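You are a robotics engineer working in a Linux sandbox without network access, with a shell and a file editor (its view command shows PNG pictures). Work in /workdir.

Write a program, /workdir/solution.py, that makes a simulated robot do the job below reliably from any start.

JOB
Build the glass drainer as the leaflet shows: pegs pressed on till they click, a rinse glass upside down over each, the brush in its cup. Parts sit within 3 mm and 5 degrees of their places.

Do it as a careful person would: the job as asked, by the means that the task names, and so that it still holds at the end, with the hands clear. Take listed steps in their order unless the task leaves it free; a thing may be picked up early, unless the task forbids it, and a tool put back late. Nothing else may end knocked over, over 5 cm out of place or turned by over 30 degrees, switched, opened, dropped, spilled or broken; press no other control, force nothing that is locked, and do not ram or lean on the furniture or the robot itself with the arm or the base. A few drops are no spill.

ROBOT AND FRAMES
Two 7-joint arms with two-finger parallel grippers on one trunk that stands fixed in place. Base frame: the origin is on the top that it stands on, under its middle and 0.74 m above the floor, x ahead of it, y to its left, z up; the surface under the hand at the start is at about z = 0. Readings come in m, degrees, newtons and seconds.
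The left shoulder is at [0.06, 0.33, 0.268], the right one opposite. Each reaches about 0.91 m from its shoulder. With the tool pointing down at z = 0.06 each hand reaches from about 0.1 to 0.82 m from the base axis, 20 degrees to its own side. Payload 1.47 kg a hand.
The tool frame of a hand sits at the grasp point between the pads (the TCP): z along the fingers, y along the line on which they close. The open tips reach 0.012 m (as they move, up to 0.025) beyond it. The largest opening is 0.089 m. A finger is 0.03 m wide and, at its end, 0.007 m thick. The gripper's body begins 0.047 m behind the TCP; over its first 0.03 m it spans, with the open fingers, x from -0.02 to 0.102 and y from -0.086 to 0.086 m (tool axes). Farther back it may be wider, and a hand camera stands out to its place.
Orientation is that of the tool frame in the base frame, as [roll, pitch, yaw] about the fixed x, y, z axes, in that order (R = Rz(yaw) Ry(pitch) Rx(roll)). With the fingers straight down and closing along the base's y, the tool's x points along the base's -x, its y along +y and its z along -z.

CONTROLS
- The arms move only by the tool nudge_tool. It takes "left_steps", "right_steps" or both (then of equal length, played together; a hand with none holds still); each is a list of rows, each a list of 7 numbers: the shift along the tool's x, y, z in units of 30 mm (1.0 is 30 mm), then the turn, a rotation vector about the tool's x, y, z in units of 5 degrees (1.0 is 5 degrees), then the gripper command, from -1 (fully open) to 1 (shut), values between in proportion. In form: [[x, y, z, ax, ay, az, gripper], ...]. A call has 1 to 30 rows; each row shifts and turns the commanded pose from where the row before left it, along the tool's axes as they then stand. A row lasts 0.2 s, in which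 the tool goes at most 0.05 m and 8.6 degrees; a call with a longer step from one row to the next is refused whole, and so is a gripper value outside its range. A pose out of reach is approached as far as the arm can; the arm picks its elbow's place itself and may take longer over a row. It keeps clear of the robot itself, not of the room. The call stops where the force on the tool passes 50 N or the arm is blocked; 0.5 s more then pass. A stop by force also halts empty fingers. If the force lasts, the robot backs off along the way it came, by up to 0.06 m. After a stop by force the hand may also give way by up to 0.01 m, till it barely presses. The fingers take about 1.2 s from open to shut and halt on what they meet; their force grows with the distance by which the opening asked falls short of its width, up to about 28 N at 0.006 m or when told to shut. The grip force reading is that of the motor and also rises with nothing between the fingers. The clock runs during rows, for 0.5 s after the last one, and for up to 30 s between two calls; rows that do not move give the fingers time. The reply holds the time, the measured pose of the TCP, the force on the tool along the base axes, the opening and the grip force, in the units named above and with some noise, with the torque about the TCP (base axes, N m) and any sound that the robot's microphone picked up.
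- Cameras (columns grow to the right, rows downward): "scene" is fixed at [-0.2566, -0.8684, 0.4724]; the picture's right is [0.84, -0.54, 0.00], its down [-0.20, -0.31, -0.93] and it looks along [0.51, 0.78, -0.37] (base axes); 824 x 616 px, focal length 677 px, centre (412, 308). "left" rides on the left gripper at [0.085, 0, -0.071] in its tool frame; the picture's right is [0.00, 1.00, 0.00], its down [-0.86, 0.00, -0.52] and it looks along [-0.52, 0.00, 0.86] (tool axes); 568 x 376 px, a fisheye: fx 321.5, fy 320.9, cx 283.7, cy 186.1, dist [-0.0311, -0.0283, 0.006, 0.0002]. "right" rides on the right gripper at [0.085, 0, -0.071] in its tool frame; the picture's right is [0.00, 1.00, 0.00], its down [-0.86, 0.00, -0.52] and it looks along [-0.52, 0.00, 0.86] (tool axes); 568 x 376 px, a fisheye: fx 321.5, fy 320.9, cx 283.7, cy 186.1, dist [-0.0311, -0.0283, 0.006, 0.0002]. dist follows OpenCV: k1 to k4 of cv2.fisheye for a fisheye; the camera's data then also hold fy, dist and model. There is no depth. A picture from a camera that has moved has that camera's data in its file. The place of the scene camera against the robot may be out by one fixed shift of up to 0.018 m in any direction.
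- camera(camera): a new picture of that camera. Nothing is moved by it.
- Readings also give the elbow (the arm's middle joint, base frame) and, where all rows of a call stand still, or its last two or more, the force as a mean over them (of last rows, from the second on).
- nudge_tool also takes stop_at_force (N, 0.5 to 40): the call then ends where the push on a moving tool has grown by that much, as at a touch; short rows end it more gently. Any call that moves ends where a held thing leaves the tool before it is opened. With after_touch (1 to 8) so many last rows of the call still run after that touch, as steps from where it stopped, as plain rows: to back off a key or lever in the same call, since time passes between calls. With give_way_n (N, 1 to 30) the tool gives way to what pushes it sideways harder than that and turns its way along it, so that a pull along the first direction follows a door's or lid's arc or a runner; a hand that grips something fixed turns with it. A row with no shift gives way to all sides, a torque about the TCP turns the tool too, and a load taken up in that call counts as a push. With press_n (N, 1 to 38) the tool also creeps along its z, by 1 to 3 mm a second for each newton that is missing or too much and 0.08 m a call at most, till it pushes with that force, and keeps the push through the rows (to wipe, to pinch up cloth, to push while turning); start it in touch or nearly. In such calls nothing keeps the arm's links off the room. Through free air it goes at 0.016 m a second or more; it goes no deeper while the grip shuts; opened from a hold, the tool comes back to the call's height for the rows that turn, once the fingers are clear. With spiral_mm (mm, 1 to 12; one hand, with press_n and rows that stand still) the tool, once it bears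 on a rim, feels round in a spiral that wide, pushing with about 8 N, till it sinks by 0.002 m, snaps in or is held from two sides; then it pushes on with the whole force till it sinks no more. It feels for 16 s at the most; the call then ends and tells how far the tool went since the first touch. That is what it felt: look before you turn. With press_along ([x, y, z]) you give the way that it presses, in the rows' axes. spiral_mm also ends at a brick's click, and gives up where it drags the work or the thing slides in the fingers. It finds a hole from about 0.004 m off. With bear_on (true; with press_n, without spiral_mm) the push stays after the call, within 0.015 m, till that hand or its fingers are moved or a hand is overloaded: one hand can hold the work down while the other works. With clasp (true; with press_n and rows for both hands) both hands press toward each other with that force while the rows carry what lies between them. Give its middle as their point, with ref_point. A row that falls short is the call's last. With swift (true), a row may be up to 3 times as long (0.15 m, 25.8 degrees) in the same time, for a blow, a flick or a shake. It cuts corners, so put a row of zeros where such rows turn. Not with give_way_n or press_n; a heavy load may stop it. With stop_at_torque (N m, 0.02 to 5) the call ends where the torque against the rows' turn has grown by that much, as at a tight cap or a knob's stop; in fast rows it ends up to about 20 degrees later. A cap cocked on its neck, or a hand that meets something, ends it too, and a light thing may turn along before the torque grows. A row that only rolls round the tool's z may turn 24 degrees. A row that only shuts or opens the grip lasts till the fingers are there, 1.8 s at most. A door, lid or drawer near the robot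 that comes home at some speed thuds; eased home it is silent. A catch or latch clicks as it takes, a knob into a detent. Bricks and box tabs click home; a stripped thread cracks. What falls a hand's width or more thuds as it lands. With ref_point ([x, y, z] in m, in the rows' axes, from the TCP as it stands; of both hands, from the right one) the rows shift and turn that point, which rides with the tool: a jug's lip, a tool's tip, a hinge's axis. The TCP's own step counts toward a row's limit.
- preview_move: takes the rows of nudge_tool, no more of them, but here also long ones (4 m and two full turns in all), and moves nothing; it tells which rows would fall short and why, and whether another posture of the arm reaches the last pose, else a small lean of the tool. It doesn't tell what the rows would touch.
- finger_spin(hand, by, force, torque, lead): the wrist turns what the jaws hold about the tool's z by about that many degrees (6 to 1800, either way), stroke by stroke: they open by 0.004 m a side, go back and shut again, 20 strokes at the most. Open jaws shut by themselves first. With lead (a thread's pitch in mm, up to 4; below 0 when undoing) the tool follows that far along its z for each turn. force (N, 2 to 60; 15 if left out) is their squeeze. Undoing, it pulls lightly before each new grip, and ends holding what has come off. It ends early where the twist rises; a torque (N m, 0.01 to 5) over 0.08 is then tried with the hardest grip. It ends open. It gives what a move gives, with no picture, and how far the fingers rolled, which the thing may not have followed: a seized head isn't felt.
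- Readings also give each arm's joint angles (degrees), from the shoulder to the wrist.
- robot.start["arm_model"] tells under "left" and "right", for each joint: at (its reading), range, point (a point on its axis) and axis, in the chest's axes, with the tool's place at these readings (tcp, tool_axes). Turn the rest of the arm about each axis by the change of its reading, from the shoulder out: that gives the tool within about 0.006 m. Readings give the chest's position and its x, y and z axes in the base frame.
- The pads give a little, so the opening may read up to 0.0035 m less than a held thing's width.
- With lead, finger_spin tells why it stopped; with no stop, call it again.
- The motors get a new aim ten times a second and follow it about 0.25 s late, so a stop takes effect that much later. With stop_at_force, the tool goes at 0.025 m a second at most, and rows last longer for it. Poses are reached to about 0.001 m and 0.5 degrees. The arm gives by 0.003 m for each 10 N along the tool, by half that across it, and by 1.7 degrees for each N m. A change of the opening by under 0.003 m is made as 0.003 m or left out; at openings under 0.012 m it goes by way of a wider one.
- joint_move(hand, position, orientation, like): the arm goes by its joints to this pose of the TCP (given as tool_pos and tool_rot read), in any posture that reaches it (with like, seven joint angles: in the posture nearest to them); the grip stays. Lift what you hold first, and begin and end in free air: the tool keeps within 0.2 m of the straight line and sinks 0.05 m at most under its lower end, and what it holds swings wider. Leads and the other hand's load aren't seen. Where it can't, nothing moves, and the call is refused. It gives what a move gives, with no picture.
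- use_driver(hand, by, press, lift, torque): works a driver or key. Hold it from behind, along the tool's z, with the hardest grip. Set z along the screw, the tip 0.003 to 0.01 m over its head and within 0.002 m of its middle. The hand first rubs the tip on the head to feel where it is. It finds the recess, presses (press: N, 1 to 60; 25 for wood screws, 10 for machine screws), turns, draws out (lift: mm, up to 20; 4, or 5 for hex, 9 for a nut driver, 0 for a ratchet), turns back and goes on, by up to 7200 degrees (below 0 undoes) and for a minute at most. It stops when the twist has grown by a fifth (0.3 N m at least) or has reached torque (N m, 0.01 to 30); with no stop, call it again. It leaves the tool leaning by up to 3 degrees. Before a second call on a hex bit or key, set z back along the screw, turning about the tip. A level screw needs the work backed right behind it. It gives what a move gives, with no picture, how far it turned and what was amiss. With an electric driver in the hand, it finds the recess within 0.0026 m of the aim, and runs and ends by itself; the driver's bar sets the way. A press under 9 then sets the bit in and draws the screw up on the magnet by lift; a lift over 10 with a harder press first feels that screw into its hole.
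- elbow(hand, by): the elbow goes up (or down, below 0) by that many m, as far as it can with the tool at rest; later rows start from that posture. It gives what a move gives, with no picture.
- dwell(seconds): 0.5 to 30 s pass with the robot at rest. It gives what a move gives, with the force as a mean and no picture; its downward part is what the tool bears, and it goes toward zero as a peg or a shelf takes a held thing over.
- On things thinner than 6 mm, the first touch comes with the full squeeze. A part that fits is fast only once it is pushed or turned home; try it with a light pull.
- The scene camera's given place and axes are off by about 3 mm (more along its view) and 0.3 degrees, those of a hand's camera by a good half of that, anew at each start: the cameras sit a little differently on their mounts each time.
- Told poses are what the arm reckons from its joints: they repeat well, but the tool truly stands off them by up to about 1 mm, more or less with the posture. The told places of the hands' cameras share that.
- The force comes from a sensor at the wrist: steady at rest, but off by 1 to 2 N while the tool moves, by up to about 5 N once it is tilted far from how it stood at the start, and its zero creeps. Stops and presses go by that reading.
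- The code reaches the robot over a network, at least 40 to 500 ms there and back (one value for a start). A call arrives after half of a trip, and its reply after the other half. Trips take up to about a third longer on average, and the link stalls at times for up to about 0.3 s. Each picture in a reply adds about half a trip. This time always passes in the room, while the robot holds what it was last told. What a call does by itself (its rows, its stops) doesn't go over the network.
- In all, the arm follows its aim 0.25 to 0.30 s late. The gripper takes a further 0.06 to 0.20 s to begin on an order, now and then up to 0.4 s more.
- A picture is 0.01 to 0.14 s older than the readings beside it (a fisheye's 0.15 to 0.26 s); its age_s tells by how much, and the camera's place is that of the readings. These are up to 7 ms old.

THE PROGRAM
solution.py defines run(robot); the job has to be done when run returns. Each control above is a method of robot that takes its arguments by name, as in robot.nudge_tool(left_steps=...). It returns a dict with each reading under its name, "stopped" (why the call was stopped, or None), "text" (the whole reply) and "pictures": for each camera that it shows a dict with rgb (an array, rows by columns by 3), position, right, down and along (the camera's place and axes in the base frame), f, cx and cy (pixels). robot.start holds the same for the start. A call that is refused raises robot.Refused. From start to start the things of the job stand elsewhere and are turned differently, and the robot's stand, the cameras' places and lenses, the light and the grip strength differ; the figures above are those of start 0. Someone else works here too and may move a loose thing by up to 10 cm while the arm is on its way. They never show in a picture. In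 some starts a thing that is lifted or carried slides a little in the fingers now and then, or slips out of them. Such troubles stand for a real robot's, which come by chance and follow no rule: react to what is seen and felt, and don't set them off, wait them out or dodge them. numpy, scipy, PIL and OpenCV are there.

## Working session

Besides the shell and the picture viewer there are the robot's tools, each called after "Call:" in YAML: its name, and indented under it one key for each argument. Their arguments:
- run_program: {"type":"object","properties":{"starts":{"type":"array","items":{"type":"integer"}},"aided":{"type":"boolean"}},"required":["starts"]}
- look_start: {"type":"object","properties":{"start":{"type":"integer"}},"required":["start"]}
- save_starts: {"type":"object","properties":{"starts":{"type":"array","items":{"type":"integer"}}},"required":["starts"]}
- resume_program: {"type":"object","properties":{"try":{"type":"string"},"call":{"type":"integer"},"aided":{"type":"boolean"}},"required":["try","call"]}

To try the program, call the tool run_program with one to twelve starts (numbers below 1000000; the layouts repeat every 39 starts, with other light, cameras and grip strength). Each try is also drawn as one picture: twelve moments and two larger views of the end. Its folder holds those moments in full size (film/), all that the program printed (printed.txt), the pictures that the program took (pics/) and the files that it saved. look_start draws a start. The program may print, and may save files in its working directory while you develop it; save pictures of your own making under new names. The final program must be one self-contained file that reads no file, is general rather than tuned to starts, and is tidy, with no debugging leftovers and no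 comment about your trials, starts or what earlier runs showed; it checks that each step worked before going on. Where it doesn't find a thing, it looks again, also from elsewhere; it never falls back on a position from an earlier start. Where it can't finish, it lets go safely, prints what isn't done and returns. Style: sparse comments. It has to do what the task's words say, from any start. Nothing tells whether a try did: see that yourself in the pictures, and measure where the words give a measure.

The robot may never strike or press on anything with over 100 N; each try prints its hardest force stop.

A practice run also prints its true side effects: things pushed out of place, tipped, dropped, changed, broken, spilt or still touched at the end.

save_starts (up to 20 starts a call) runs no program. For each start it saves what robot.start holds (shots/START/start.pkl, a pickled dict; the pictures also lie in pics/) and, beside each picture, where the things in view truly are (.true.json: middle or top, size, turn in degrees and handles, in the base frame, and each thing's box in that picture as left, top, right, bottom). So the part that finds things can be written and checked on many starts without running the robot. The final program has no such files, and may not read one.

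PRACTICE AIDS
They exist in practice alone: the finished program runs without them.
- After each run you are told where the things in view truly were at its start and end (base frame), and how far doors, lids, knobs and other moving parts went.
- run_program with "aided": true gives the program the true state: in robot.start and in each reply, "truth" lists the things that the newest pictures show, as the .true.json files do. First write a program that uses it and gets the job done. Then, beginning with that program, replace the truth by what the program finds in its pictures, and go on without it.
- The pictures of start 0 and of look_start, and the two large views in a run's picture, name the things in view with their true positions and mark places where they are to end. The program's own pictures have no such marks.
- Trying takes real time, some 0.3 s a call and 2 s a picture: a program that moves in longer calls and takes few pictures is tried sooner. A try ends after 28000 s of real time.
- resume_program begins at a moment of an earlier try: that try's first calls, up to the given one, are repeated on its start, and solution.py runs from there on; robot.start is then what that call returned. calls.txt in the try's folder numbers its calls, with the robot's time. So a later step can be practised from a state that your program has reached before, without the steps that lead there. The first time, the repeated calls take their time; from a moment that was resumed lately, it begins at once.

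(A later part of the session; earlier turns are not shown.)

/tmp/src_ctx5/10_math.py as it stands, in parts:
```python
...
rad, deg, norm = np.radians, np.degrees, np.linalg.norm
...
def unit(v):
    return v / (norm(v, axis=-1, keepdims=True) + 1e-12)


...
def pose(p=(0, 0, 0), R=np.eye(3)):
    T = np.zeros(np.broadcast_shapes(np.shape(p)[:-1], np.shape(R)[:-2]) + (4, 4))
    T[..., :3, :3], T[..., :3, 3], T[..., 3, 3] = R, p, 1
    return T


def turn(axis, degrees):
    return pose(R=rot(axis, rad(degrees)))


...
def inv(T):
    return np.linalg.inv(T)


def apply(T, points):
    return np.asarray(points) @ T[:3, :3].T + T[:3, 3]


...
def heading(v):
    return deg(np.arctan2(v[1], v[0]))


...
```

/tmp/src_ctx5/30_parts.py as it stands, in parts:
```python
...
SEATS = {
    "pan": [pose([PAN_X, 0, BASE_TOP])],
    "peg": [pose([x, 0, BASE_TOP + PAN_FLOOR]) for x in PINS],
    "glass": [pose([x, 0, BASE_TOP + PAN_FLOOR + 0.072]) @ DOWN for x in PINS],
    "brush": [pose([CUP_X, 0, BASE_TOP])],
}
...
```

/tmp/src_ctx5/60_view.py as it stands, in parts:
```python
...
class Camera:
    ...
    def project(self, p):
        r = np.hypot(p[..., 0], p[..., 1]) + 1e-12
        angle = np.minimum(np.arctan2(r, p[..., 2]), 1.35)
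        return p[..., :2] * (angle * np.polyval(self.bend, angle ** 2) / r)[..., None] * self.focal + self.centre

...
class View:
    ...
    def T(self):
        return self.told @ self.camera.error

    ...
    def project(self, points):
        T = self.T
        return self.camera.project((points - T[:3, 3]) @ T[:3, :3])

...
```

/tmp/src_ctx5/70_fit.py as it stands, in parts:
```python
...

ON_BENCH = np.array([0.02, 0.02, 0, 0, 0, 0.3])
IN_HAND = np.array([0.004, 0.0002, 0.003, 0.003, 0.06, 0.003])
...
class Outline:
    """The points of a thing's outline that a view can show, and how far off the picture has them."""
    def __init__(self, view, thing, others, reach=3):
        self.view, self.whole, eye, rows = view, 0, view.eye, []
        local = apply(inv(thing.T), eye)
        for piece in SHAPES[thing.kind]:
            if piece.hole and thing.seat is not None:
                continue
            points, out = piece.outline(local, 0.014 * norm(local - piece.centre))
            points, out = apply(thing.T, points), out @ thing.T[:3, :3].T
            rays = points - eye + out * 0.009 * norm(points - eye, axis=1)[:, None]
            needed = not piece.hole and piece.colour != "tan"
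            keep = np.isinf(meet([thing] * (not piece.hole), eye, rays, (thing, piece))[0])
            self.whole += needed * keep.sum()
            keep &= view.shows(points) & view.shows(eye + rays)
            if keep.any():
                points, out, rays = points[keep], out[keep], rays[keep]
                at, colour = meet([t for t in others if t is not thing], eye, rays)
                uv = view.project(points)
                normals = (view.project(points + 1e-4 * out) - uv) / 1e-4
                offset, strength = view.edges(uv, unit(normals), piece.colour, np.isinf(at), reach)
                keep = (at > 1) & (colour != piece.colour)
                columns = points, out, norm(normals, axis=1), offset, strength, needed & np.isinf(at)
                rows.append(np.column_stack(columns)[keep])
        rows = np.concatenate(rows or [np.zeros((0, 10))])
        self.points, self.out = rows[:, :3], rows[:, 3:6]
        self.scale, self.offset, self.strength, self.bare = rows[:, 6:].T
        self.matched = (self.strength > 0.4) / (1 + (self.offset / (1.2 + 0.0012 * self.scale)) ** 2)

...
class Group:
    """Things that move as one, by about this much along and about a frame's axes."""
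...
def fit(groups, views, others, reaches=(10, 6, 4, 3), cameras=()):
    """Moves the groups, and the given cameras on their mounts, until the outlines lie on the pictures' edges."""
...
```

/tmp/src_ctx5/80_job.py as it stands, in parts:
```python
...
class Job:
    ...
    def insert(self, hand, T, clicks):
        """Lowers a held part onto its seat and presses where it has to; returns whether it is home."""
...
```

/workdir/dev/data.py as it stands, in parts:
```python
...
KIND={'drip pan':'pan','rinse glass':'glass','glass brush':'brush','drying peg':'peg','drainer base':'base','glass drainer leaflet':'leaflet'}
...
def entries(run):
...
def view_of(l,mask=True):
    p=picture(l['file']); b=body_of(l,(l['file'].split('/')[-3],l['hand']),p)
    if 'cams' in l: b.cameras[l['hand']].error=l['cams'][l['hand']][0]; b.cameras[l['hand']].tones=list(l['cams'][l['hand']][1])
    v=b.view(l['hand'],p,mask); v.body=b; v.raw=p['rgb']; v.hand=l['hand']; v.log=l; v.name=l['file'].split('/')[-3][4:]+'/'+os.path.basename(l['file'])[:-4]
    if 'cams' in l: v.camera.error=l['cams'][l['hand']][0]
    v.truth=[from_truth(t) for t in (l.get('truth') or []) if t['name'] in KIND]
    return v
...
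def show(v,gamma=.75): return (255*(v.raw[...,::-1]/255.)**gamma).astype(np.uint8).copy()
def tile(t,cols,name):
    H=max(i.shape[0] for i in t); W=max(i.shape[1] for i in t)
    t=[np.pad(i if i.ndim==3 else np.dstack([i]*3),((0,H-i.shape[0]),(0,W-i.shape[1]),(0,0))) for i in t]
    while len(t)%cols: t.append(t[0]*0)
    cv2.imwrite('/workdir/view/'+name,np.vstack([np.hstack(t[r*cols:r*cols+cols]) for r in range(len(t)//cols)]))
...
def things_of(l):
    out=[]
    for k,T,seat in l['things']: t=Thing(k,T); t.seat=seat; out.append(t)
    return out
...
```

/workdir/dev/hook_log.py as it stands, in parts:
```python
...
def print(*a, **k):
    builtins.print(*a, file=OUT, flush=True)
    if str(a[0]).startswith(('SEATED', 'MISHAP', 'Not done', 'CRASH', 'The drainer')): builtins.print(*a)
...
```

```bash
cd /workdir; for s in 10 16 3 9; do echo == $s; grep -A3 -E 'hold glass' runs/019_start$s/dev.txt | grep -E 'hold glass|base moved' | grep -B1 'base moved' | grep -v '^--' | cut -c1-200; grep inspect runs/019_start$s/dev.txt | tail -1; done
```

```text
== 10
  #362 hold glass moved [0.4, 0.1, 1.6] 0.4deg err[-0.1, -0.2, -0.0] tilt 180/180 was err[-0.4, -0.1, 1.6] tilt 180/180
  #362 base moved [-0.5, 1.3, 0.0] 0.3deg match 0.93 err[-1.5, 1.0, -15.0] -0.4deg
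  #410 hold glass moved [-0.1, -0.1, 0.4] 0.2deg err[-0.2, -0.6, 1.5] tilt 180/180 was err[-0.4, -0.6, 1.9] tilt 180/180
  #410 base moved [-0.6, 0.2, 0.0] 0.0deg match 0.91 err[-2.4, 1.0, -15.0] -0.1deg
  #532 hold glass moved [0.7, 0.1, 0.8] 0.6deg err[0.3, 0.7, -0.2] tilt 179/180 was err[-0.3, 0.3, 0.7] tilt 180/180
  #532 base moved [0.3, 0.7, 0.0] 0.1deg match 0.87 err[-1.4, 1.0, -15.0] -0.3deg
  #594 hold glass moved [-0.4, -0.1, -0.1] 0.6deg err[-0.7, -0.3, 0.3] tilt 179/180 was err[-0.3, -0.1, 0.2] tilt 180/180
  #594 base moved [-0.0, -0.2, 0.0] 0.1deg match 0.85 err[-1.2, 0.7, -15.0] -0.1deg
  #622 hold glass moved [0.3, 0.1, 0.1] 0.3deg err[0.8, 0.3, -0.6] tilt 180/180 was err[0.4, 0.2, -0.5] tilt 180/180
  #622 base moved [0.6, 1.0, 0.0] 0.1deg match 0.87 err[-1.2, 1.0, -15.0] -0.3deg
  #634 inspect match 0.85 err[-1.6, 0.5, -15.0] -0.2deg g2 [-1.5, -0.0] true [-2.1, 0.7] g1 [-1.8, -0.4] true [-1.4, 1.4] g0 [0.4, 0.4] true [-0.7, 2.1]
== 16
  #391 hold glass moved [-0.2, 0.1, -0.1] 0.1deg err[-0.3, -0.1, 0.5] tilt 180/180 was err[-0.1, 0.0, 0.4] tilt 180/180
  #391 base moved [-0.3, 0.3, 0.0] 0.0deg match 0.93 err[0.7, 0.6, -15.0] -0.1deg
  #453 hold glass moved [-0.3, 0.1, -0.7] 0.2deg err[-0.1, 0.2, 1.1] tilt 180/179 was err[0.0, 0.5, 0.5] tilt 180/179
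  #453 base moved [0.0, 0.8, 0.0] 0.2deg match 0.84 err[0.6, 1.2, -15.0] -0.1deg
  #501 hold glass moved [-0.1, 0.1, 0.0] 0.0deg err[-0.2, -0.5, 0.3] tilt 180/180 was err[-0.2, -0.3, 0.4] tilt 180/180
  #501 base moved [0.6, 0.2, 0.0] 0.0deg match 0.87 err[1.5, 0.9, -15.0] -0.1deg
  #547 inspect match 0.88 err[1.0, 1.2, -15.0] -0.1deg g2 [0.5, 1.0] true [-0.0, 1.4] g1 [0.1, 0.7] true [-0.0, 1.4] g0 [0.8, -0.2] true [0.7, 0.7]
== 3
  #334 hold glass moved [0.5, 0.1, 0.2] 0.3deg err[0.3, -0.9, 0.4] tilt 180/179 was err[-0.1, -1.1, 0.7] tilt 180/179
  #334 base moved [0.2, -0.5, 0.0] 0.0deg match 0.96 err[0.3, 1.5, -15.0] -0.2deg
  #388 hold glass moved [-0.1, 0.1, 0.2] 0.0deg err[0.5, -0.5, 0.5] tilt 180/180 was err[0.5, -0.3, 0.7] tilt 180/180
  #388 base moved [0.0, 1.1, 0.0] 0.1deg match 0.84 err[0.3, 2.9, -15.0] -0.2deg
  #453 hold glass moved [-0.7, 0.1, -1.3] 0.2deg err[0.2, -0.7, -0.6] tilt 180/179 was err[0.5, -0.1, -1.8] tilt 180/179
  #453 base moved [0.0, 0.4, 0.0] 0.0deg match 0.9 err[0.2, 2.1, -15.0] -0.1deg
  #495 inspect match 0.87 err[-0.4, 0.7, -15.0] -0.4deg g2 [-0.3, 0.4] true [0.0, 0.0] g1 [0.5, 1.8] true [-0.0, 1.4] g0 [1.2, 0.5] true [0.7, 0.7]
== 9
  #326 hold glass moved [-0.1, 0.1, -0.0] 0.1deg err[-0.3, 0.2, -1.2] tilt 180/180 was err[-0.2, 0.4, -1.2] tilt 180/180
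  #326 base moved [-0.6, 1.0, 0.0] 0.2deg match 0.92 err[0.8, 0.6, -15.0] -0.1deg
  #381 hold glass moved [0.2, 0.2, 0.4] 0.5deg err[0.1, 0.4, -0.2] tilt 180/180 was err[0.4, 0.5, 0.2] tilt 180/180
  #381 base moved [-0.1, -0.6, -0.0] 0.0deg match 0.87 err[1.2, 0.2, -15.0] 0.1deg
  #426 hold glass moved [0.6, 0.1, 0.1] 0.6deg err[-0.0, 0.8, -0.9] tilt 179/179 was err[0.5, 1.1, -0.8] tilt 180/179
  #426 base moved [-0.6, 0.6, 0.0] 0.1deg match 0.87 err[1.3, 0.3, -15.0] -0.0deg
  #472 inspect match 0.88 err[0.6, 0.5, -15.0] -0.2deg g2 [0.5, 0.9] true [0.7, 0.7] g1 [0.4, 0.7] true [0.7, 0.7] g0 [0.4, 1.3] true [1.4, 1.4]
```

```bash
cd /workdir; cat > dev/bias.py <<'E'
import sys; sys.path.insert(0,'/workdir/dev')
from data import *
import copy
rows={}
def true_base(l):
    tr=l['truth']; b=[t for t in tr if t['name']=='drainer base']
    if not b: return None
    return pose([*b[0]['centre'][:2],0])@turn(2,b[0]['yaw']),tr
for run in sorted(glob.glob('/workdir/runs/'+sys.argv[1]+'*')):
    run=run.split('/')[-1]
    for l in entries(run):
        h=l['holds'][l['hand']]
        if not (h and h[0]=='glass' and 'seat' in l['who']): continue
        v=view_of(l); th=things_of(l); asm=[t for t in th if t.kind=='base' or t.seat is not None]
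        pegs=[o for o in l['truth'] if o['name']=='drying peg']
        B=asm[0].T
        out=[]
        for name in ('all','base','pan','peg','pan+peg'):
            c=[copy.copy(t) for t in th]; a=[t for t in c if t.kind=='base' or t.seat is not None]
            use=[t for t in a if name=='all' or t.kind in name]
            T0=use[0].T.copy()
            fit([Group(use,pose(a[0].middle),ON_BENCH/(8,8,1,1,1,30))],[v],c,(4,3,3))
            M=use[0].T@inv(T0)
            e=[]
            for t in asm:
                if t.kind=='peg':
                    m=apply(M,t.middle); o=min(pegs,key=lambda o:norm(o['centre']-m)) if pegs else None
                    if o and norm(o['centre']-m)<.01: e.append(m-o['centre'])
            if not e: continue
            e=np.mean(e,0)*1000; away=unit((asm[0].middle-v.eye)*(1,1,0)); tool=v.body.pose(v.hand); away=unit((tool[:3,3]-v.eye)*(1,1,0))
            rows.setdefault(name,[]).append([e@B[:3,0],e@B[:3,1],e@away,e@np.cross(Z,away),e[0],e[1]])
            out.append('%s %s'%(name,np.round(rows[name][-1][:2],1)))
        print(run,l['n'],l['hand'],'away%.0f'%((heading(away)-heading(B[:3,0])+180)%360-180),*out)
for k,r in rows.items():
    r=np.array(r); print(k,len(r),'mean',r.mean(0).round(2),'sd',r.std(0).round(2),'rms',np.sqrt((r[:,:2]**2).sum(1).mean()).round(2),'max',norm(r[:,:2],axis=1).max().round(1))
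E
time python3 dev/bias.py 019
```

```text
019_start1 351 right away-1 all [-1.6  0.1] base [-1.6 -0. ] pan [-1.6 -0.6] peg [-1.6  1.3] pan+peg [-1.6 -0.6]
019_start1 404 left away0 all [-0.7  0.8] base [-0.7  0.8] pan [-0.7  1.4] peg [-0.7 -0.3] pan+peg [-0.7  1.4]
019_start1 498 right away-1 all [0.5 0.3] base [0.5 0.4] pan [-0.5 -0.9] peg [-1.7  0.3] pan+peg [-0.5 -0.9]
019_start10 362 right away-30 all [-2.   1.2] base [-1.9  1.2] pan [-2.8  1.5] peg [0.  1.1] pan+peg [0.  1.4]
019_start10 410 left away-180 all [-2.3  1.1] base [-1.7  0.9] pan [-1.7  2.3] peg [-1.7  0.9] pan+peg [-1.7  2.3]
019_start10 532 right away0 all [-1.2  1.5] base [-1.2  0.6] pan [-1.3  2. ] peg [-1.5  0.4] pan+peg [-1.3  2. ]
019_start10 594 left away1 all [-1.   0.7] base [-1.1 -0.1] pan [-1.1  1.5] peg [-1.1  0.9] pan+peg [-1.1  1.5]
019_start10 622 right away0 all [-0.9  1.5] base [-0.9  0.6] pan [-1.1  2.1] peg [-1.6  0.1] pan+peg [-1.1  2.1]
019_start11 303 left away-2 all [-0.2  1.7] base [-0.2  1.1] pan [-0.2  3. ] peg [-0.2  1.1] pan+peg [-0.2  3. ]
019_start11 359 right away1 all [0.4 1.2] base [0.4 0.2] pan [0.4 1.9] peg [0.4 1.2] pan+peg [0.4 1.9]
019_start11 418 left away164 all [-1.3  0.8] base [0.1 0.3] pan [0.6 1.2] peg [0.6 0.8] pan+peg [0.6 1.2]
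019_start16 391 left away-31 all [0.3 0.7] base [0.4 0.3] pan [-0.1  1.2] peg [0.8 0. ] pan+peg [-0.1  1.1]
019_start16 453 left away-1 all [0.3 1.3] base [0.3 0.8] pan [0.3 2.7] peg [0.3 0.4] pan+peg [0.3 2.7]
019_start16 501 right away-0 all [1.3 1. ] base [1.3 0.6] pan [1.  2.2] peg [0.6 0.7] pan+peg [1.  2.2]
019_start21 349 left away0 all [-0.2 -0.4] base [-0.2 -0.5] pan [-0.2 -0.6] peg [-0.2 -0.7] pan+peg [-0.2 -0.6]
019_start21 397 left away179 all [ 0.2 -0.8] base [-0.4 -0.7] pan [-0.4 -0.7] peg [-0.4 -0.9] pan+peg [-0.4 -0.7]
019_start21 457 right away178 all [0.  0.2] base [0.2 0.1] pan [-0.2  1.1] peg [-0.2 -0.9] pan+peg [-0.2  1.1]
019_start29 386 left away166 all [0.2 0.9] base [0.3 0.6] pan [-0.1  1.3] peg [-1.   0.5] pan+peg [-0.7  1. ]
019_start29 395 left away167 all [0.4 1. ] base [0.3 0.9] pan [0.7 1.6] peg [-0.8  0.8] pan+peg [0.4 1.1]
019_start29 454 left away16 all [ 0.2 -0.6] base [ 0.1 -0.7] pan [ 0.3 -0.5] peg [-0.8 -0.7] pan+peg [ 0.1 -0.5]
019_start29 501 left away-179 all [0.4 0.8] base [0.1 1. ] pan [0.1 2.5] peg [ 0.1 -0.1] pan+peg [0.1 2.5]
019_start3 334 left away-15 all [1.5 0.9] base [0.2 1. ] pan [0.6 0.8] peg [0.9 0. ] pan+peg [1.6 0.8]
019_start3 388 left away0 all [0.7 2.5] base [0.7 1. ] pan [0.7 3. ] peg [0.7 1.1] pan+peg [0.7 3. ]
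019_start3 453 left away15 all [0.7 1.6] base [0.6 1. ] pan [0.8 2.5] peg [0.6 1.1] pan+peg [0.8 2.5]
019_start4 398 left away-1 all [-0.9  1.4] base [-0.9  1.5] pan [-0.9  1.9] peg [-0.9 -0.1] pan+peg [-0.9  1.9]
019_start4 447 left away165 all [-3.7  0.9] base [-1.6  1. ] pan [-2.6  0.7] peg [-1.6  0.9] pan+peg [-2.6  0.7]
019_start4 495 left away29 all [-0.9  1.4] base [-0.9  1.2] pan [-1.5  1.5] peg [-2.3  0.7] pan+peg [-1.5  1.5]
019_start5 344 left away166 all [0.2 0.6] base [0.3 0.3] pan [-0.6  1.1] peg [-0.2  0.2] pan+peg [-0.6  1.1]
019_start6 435 right away-165 all [ 0.1 -0.7] base [ 0.1 -0.6] pan [-0.3 -1.4] peg [ 0.3 -0.4] pan+peg [-0.3 -1.4]
019_start6 481 left away-178 all [-0.1 -0.4] base [ 0.4 -0.1] pan [ 0.4 -1.4] peg [ 0.4 -0.9] pan+peg [ 0.4 -1.4]
019_start6 533 left away-178 all [-0.6 -0.5] base [-0.  -0.1] pan [-0.  -1.5] peg [-0.  -0.4] pan+peg [-0.  -1.5]
019_start9 326 left away-31 all [-0.7  0.5] base [-0.7  0.2] pan [-0.8  1.1] peg [1.  0.3] pan+peg [1. 1.]
019_start9 381 left away179 all [ 1.1 -0.1] base [ 1.2 -0.7] pan [1.2 0.6] peg [1.2 0.5] pan+peg [1.2 0.6]
019_start9 426 left away179 all [1.2 0.1] base [ 1.8 -0.8] pan [1.8 0.8] peg [ 1.8 -0.5] pan+peg [1.8 0.8]
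all 34 mean [-0.25  0.69  0.02  0.46  0.68 -0.28] sd [1.08 0.77 1.13 0.9  1.   0.86] rms 1.51 max 3.8
base 34 mean [-0.13  0.39 -0.17  0.24  0.42 -0.14] sd [0.86 0.63 0.88 0.67 0.86 0.62] rms 1.15 max 2.2
pan 34 mean [-0.29  1.05 -0.17  0.53  0.99 -0.51] sd [1.01 1.27 1.08 1.53 1.13 1.15] rms 1.96 max 3.1
peg 34 mean [-0.26  0.28 -0.15  0.33  0.3  -0.06] sd [0.98 0.67 0.98 0.67 0.89 0.81] rms 1.24 max 2.4
pan+peg 34 mean [-0.15  1.02 -0.01  0.63  0.83 -0.62] sd [0.97 1.27 0.98 1.51 1.1  1.15] rms 1.9 max 3.1
real	0m7.550s
user	0m7.054s
sys	0m0.177s
```

```bash
cd /workdir; cat > dev/bias2.py <<'E'
import sys; sys.path.insert(0,'/workdir/dev')
from data import *
import copy
rows={}; G={}
def peg_err(a,l):
    pegs=[o for o in l['truth'] if o['name']=='drying peg']; e=[]
    for t in a:
        if t.kind=='peg' and pegs:
            o=min(pegs,key=lambda o:norm(o['centre']-t.middle))
            if norm(o['centre']-t.middle)<.01: e.append(t.middle-o['centre'])
    return (np.mean(e,0)*1000@a[0].T[:3,:3])[:2] if e else None
for run in sorted(glob.glob('/workdir/runs/'+sys.argv[1]+'*')):
    run=run.split('/')[-1]; L=entries(run)
    for i,l in enumerate(L):
        h=l['holds'][l['hand']]
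        hover=h and h[0]=='glass' and 'seat' in l['who']
        insp=i and 'inspect' in l['who'] and 'inspect' in L[i-1]['who'] and (i+1==len(L) or 'inspect' not in L[i+1]['who']) and sum(s is not None for _,_,s in l['things'])>=4
        if not (hover or insp): continue
        V=[view_of(l)]+([view_of(L[i-1])] if insp else []); th=things_of(l)
        if len(V)==2 and V[0].hand==V[1].hand: pass
        for name in ('all','split'):
            c=[copy.copy(t) for t in th]; a=[t for t in c if t.kind=='base']+[t for t in c if t.seat is not None]
            fit([Group(a,play=ON_BENCH/(20,20,1,1,1,50) if hover else ON_BENCH)],V,c,(4,3) if hover else (14,8,4,3))
            if name=='split':
                fast=[t for t in a if t.kind in('base','peg')]
                fit([Group(fast,play=ON_BENCH/10)]+[Group([t],play=ON_BENCH/10) for t in a if t.kind in('pan','glass')],V,c,(4,3,3))
            else:
                for t in a:
                    if t.kind=='glass' and insp: fit([Group([t],play=ON_BENCH/2)],V,c)
            e=peg_err(a,l)
            if e is not None: rows.setdefault((name,'hover' if hover else 'insp'),[]).append(e)
            if insp:
                tr=l['truth']; B=a[0].T
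                for t in a:
                    if t.kind in('glass','pan'):
                        seat=B@SEATS[t.kind][t.seat]; d=((t.T-seat)[:3,3]@B[:3,:3])[:2]*1000
                        o=[o for o in tr if KIND.get(o['name'])==t.kind and norm(o['centre']-t.middle)<.01]
                        p=[o for o in tr if o['name']=='drying peg' and norm((o['centre']-seat[:3,3])[:2])<.01]
                        if o and p: G.setdefault((name,t.kind),[]).append([*d,*((np.array(o[0]['centre'])-p[0]['centre'])@B[:3,:3])[:2]*1000])
for k,r in rows.items():
    r=np.array(r); print(k,len(r),'mean',r.mean(0).round(2),'sd',r.std(0).round(2),'rms',np.sqrt((r**2).sum(1).mean()).round(2),'max',norm(r,axis=1).max().round(1))
for k,r in G.items():
    r=np.array(r); e=r[:,:2]-r[:,2:]; print(k,len(r),'true mean',r[:,2:].mean(0).round(2),r[:,2:].std(0).round(2),'err mean',e.mean(0).round(2),'sd',e.std(0).round(2),'max',norm(e,axis=1).max().round(1))
E
time python3 dev/bias2.py 019
```

```text
('all', 'insp') 54 mean [-0.21  0.35] sd [0.95 0.7 ] rms 1.25 max 2.5
('split', 'insp') 54 mean [-0.1  0.3] sd [0.76 0.6 ] rms 1.02 max 2.8
('all', 'hover') 34 mean [-0.2   0.62] sd [0.94 0.71] rms 1.34 max 2.9
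('split', 'hover') 34 mean [-0.16  0.41] sd [0.97 0.64] rms 1.24 max 3.0
('all', 'pan') 54 true mean [-0.35  0.09] [0.63 0.58] err mean [ 0.35 -0.09] sd [0.63 0.58] max 1.4
('split', 'pan') 54 true mean [-0.35  0.09] [0.63 0.58] err mean [-0.09  0.01] sd [0.72 0.62] max 1.8
('all', 'glass') 96 true mean [-0.32  0.57] [1.01 0.9 ] err mean [ 0.18 -0.2 ] sd [0.65 0.72] max 2.3
('split', 'glass') 96 true mean [-0.32  0.57] [1.01 0.9 ] err mean [ 0.11 -0.19] sd [0.59 0.63] max 2.2
real	0m53.072s
user	0m52.293s
sys	0m0.308s
```

```bash
cd /workdir; cat > /tmp/v.py <<'E'
import sys; sys.path.insert(0,'/workdir/dev')
from data import *
t=[]
for run,n in (('019_start3',388),('019_start4',447)):
    l=[l for l in entries(run) if l['n']==n][0]; v=view_of(l); th=things_of(l); a=[x for x in th if x.kind=='base' or x.seat is not None]
    fit([Group([x for x in a if x.kind in('base','peg')],play=ON_BENCH/10)],[v],th,(4,3,3))
    im=cv2.resize(show(v),None,fx=3,fy=3,interpolation=cv2.INTER_CUBIC); raw=im.copy()
    for x in a:
        if x.kind=='pan': x.T=a[0].T@SEATS['pan'][0]
        o=Outline(v,x,th,4); uv=v.project(o.points); nn=unit(v.project(o.points+1e-4*o.out)-uv)
        for u,k,d,s in zip(uv,nn,o.offset,o.strength):
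            cv2.circle(im,tuple(np.round((u+.5)*3-.5).astype(int).tolist()),1,(0,0,255),-1)
            if s>.3: cv2.circle(im,tuple(np.round((u+k*d+.5)*3-.5).astype(int).tolist()),1,(255,255,0),-1)
    t+=[im[:,450:1250]]
tile(t,2,'hov.png')
E
python3 /tmp/v.py
```

```text
(no output)
```

View /workdir/view/hov.png

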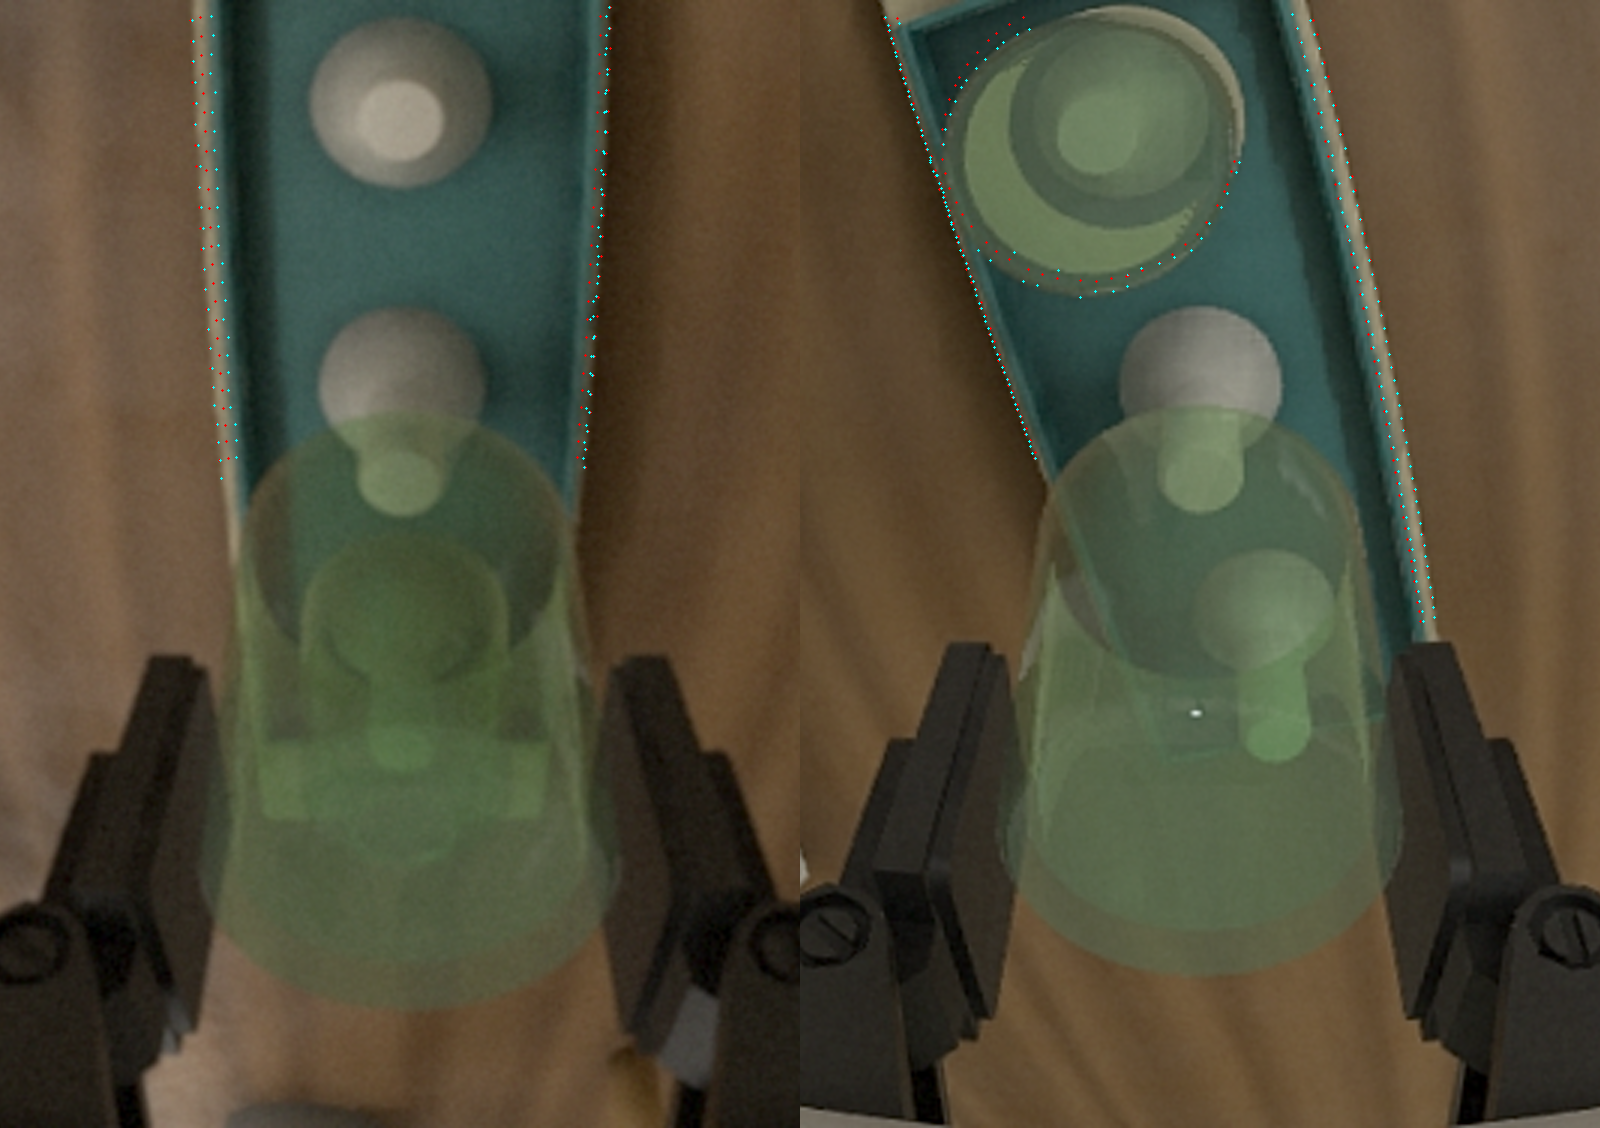

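```bash
cd /workdir; python3 - <<'E'
import re
p='src/70_fit.py'; s=open(p).read()
s=s.replace("""                keep = (at > 1) & (colour != piece.colour)
""","""                in_pan = (colour == "teal") & (thing.seat is not None and thing.kind in INPAN)
                keep = ((at > 1) | in_pan) & (colour != piece.colour)
""")
s=s.replace("ON_BENCH = ","INPAN = ('peg',)\nON_BENCH = ",1)
open(p,'w').write(s)
E
python3 dev/bias2.py 019 > /tmp/b1.txt & sleep 3; sed -i "s/INPAN = ('peg',)/INPAN = ('peg','glass')/" src/70_fit.py; python3 dev/bias2.py 019; wait; echo; cat /tmp/b1.txt; python3 dev/bias.py 019 | tail -5
```

```text
('all', 'insp') 54 mean [-0.19  0.38] sd [0.96 0.72] rms 1.28 max 2.5
('split', 'insp') 54 mean [-0.07  0.29] sd [0.75 0.6 ] rms 1.01 max 2.7
('all', 'hover') 34 mean [-0.01  0.54] sd [0.78 0.66] rms 1.15 max 2.5
('split', 'hover') 34 mean [0.08 0.38] sd [0.69 0.65] rms 1.03 max 2.3
('all', 'pan') 54 true mean [-0.35  0.09] [0.63 0.58] err mean [ 0.35 -0.09] sd [0.63 0.58] max 1.4
('split', 'pan') 54 true mean [-0.35  0.09] [0.63 0.58] err mean [-0.1   0.01] sd [0.7  0.62] max 1.8
('all', 'glass') 96 true mean [-0.32  0.57] [1.01 0.9 ] err mean [ 0.17 -0.2 ] sd [0.62 0.68] max 2.2
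('split', 'glass') 96 true mean [-0.32  0.57] [1.01 0.9 ] err mean [ 0.07 -0.1 ] sd [0.53 0.63] max 2.3

('all', 'insp') 54 mean [-0.17  0.34] sd [0.91 0.69] rms 1.2 max 2.5
('split', 'insp') 54 mean [-0.06  0.29] sd [0.74 0.6 ] rms 1.0 max 2.8
('all', 'hover') 34 mean [-0.    0.54] sd [0.77 0.66] rms 1.14 max 2.3
('split', 'hover') 34 mean [0.08 0.38] sd [0.69 0.65] rms 1.02 max 2.3
('all', 'pan') 54 true mean [-0.35  0.09] [0.63 0.58] err mean [ 0.35 -0.09] sd [0.63 0.58] max 1.4
('split', 'pan') 54 true mean [-0.35  0.09] [0.63 0.58] err mean [-0.12  0.01] sd [0.7  0.62] max 1.8
('all', 'glass') 96 true mean [-0.32  0.57] [1.01 0.9 ] err mean [ 0.16 -0.2 ] sd [0.63 0.72] max 2.3
('split', 'glass') 96 true mean [-0.32  0.57] [1.01 0.9 ] err mean [ 0.09 -0.19] sd [0.58 0.63] max 2.2
all 34 mean [ 0.03  0.57  0.22  0.41  0.41 -0.4 ] sd [0.85 0.69 0.83 0.79 0.84 0.69] rms 1.23 max 3.0
base 34 mean [-0.13  0.39 -0.17  0.24  0.42 -0.14] sd [0.86 0.63 0.88 0.67 0.86 0.62] rms 1.15 max 2.2
pan 34 mean [-0.29  1.05 -0.17  0.53  0.99 -0.51] sd [1.01 1.27 1.08 1.53 1.13 1.15] rms 1.96 max 3.1
peg 34 mean [ 0.03  0.21  0.35  0.37  0.06 -0.21] sd [0.71 0.69 0.64 0.59 0.7  0.7 ] rms 1.01 max 2.2
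pan+peg 34 mean [ 0.    0.99  0.12  0.61  0.67 -0.7 ] sd [0.75 1.18 0.78 1.39 1.04 0.95] rms 1.71 max 3.0
```

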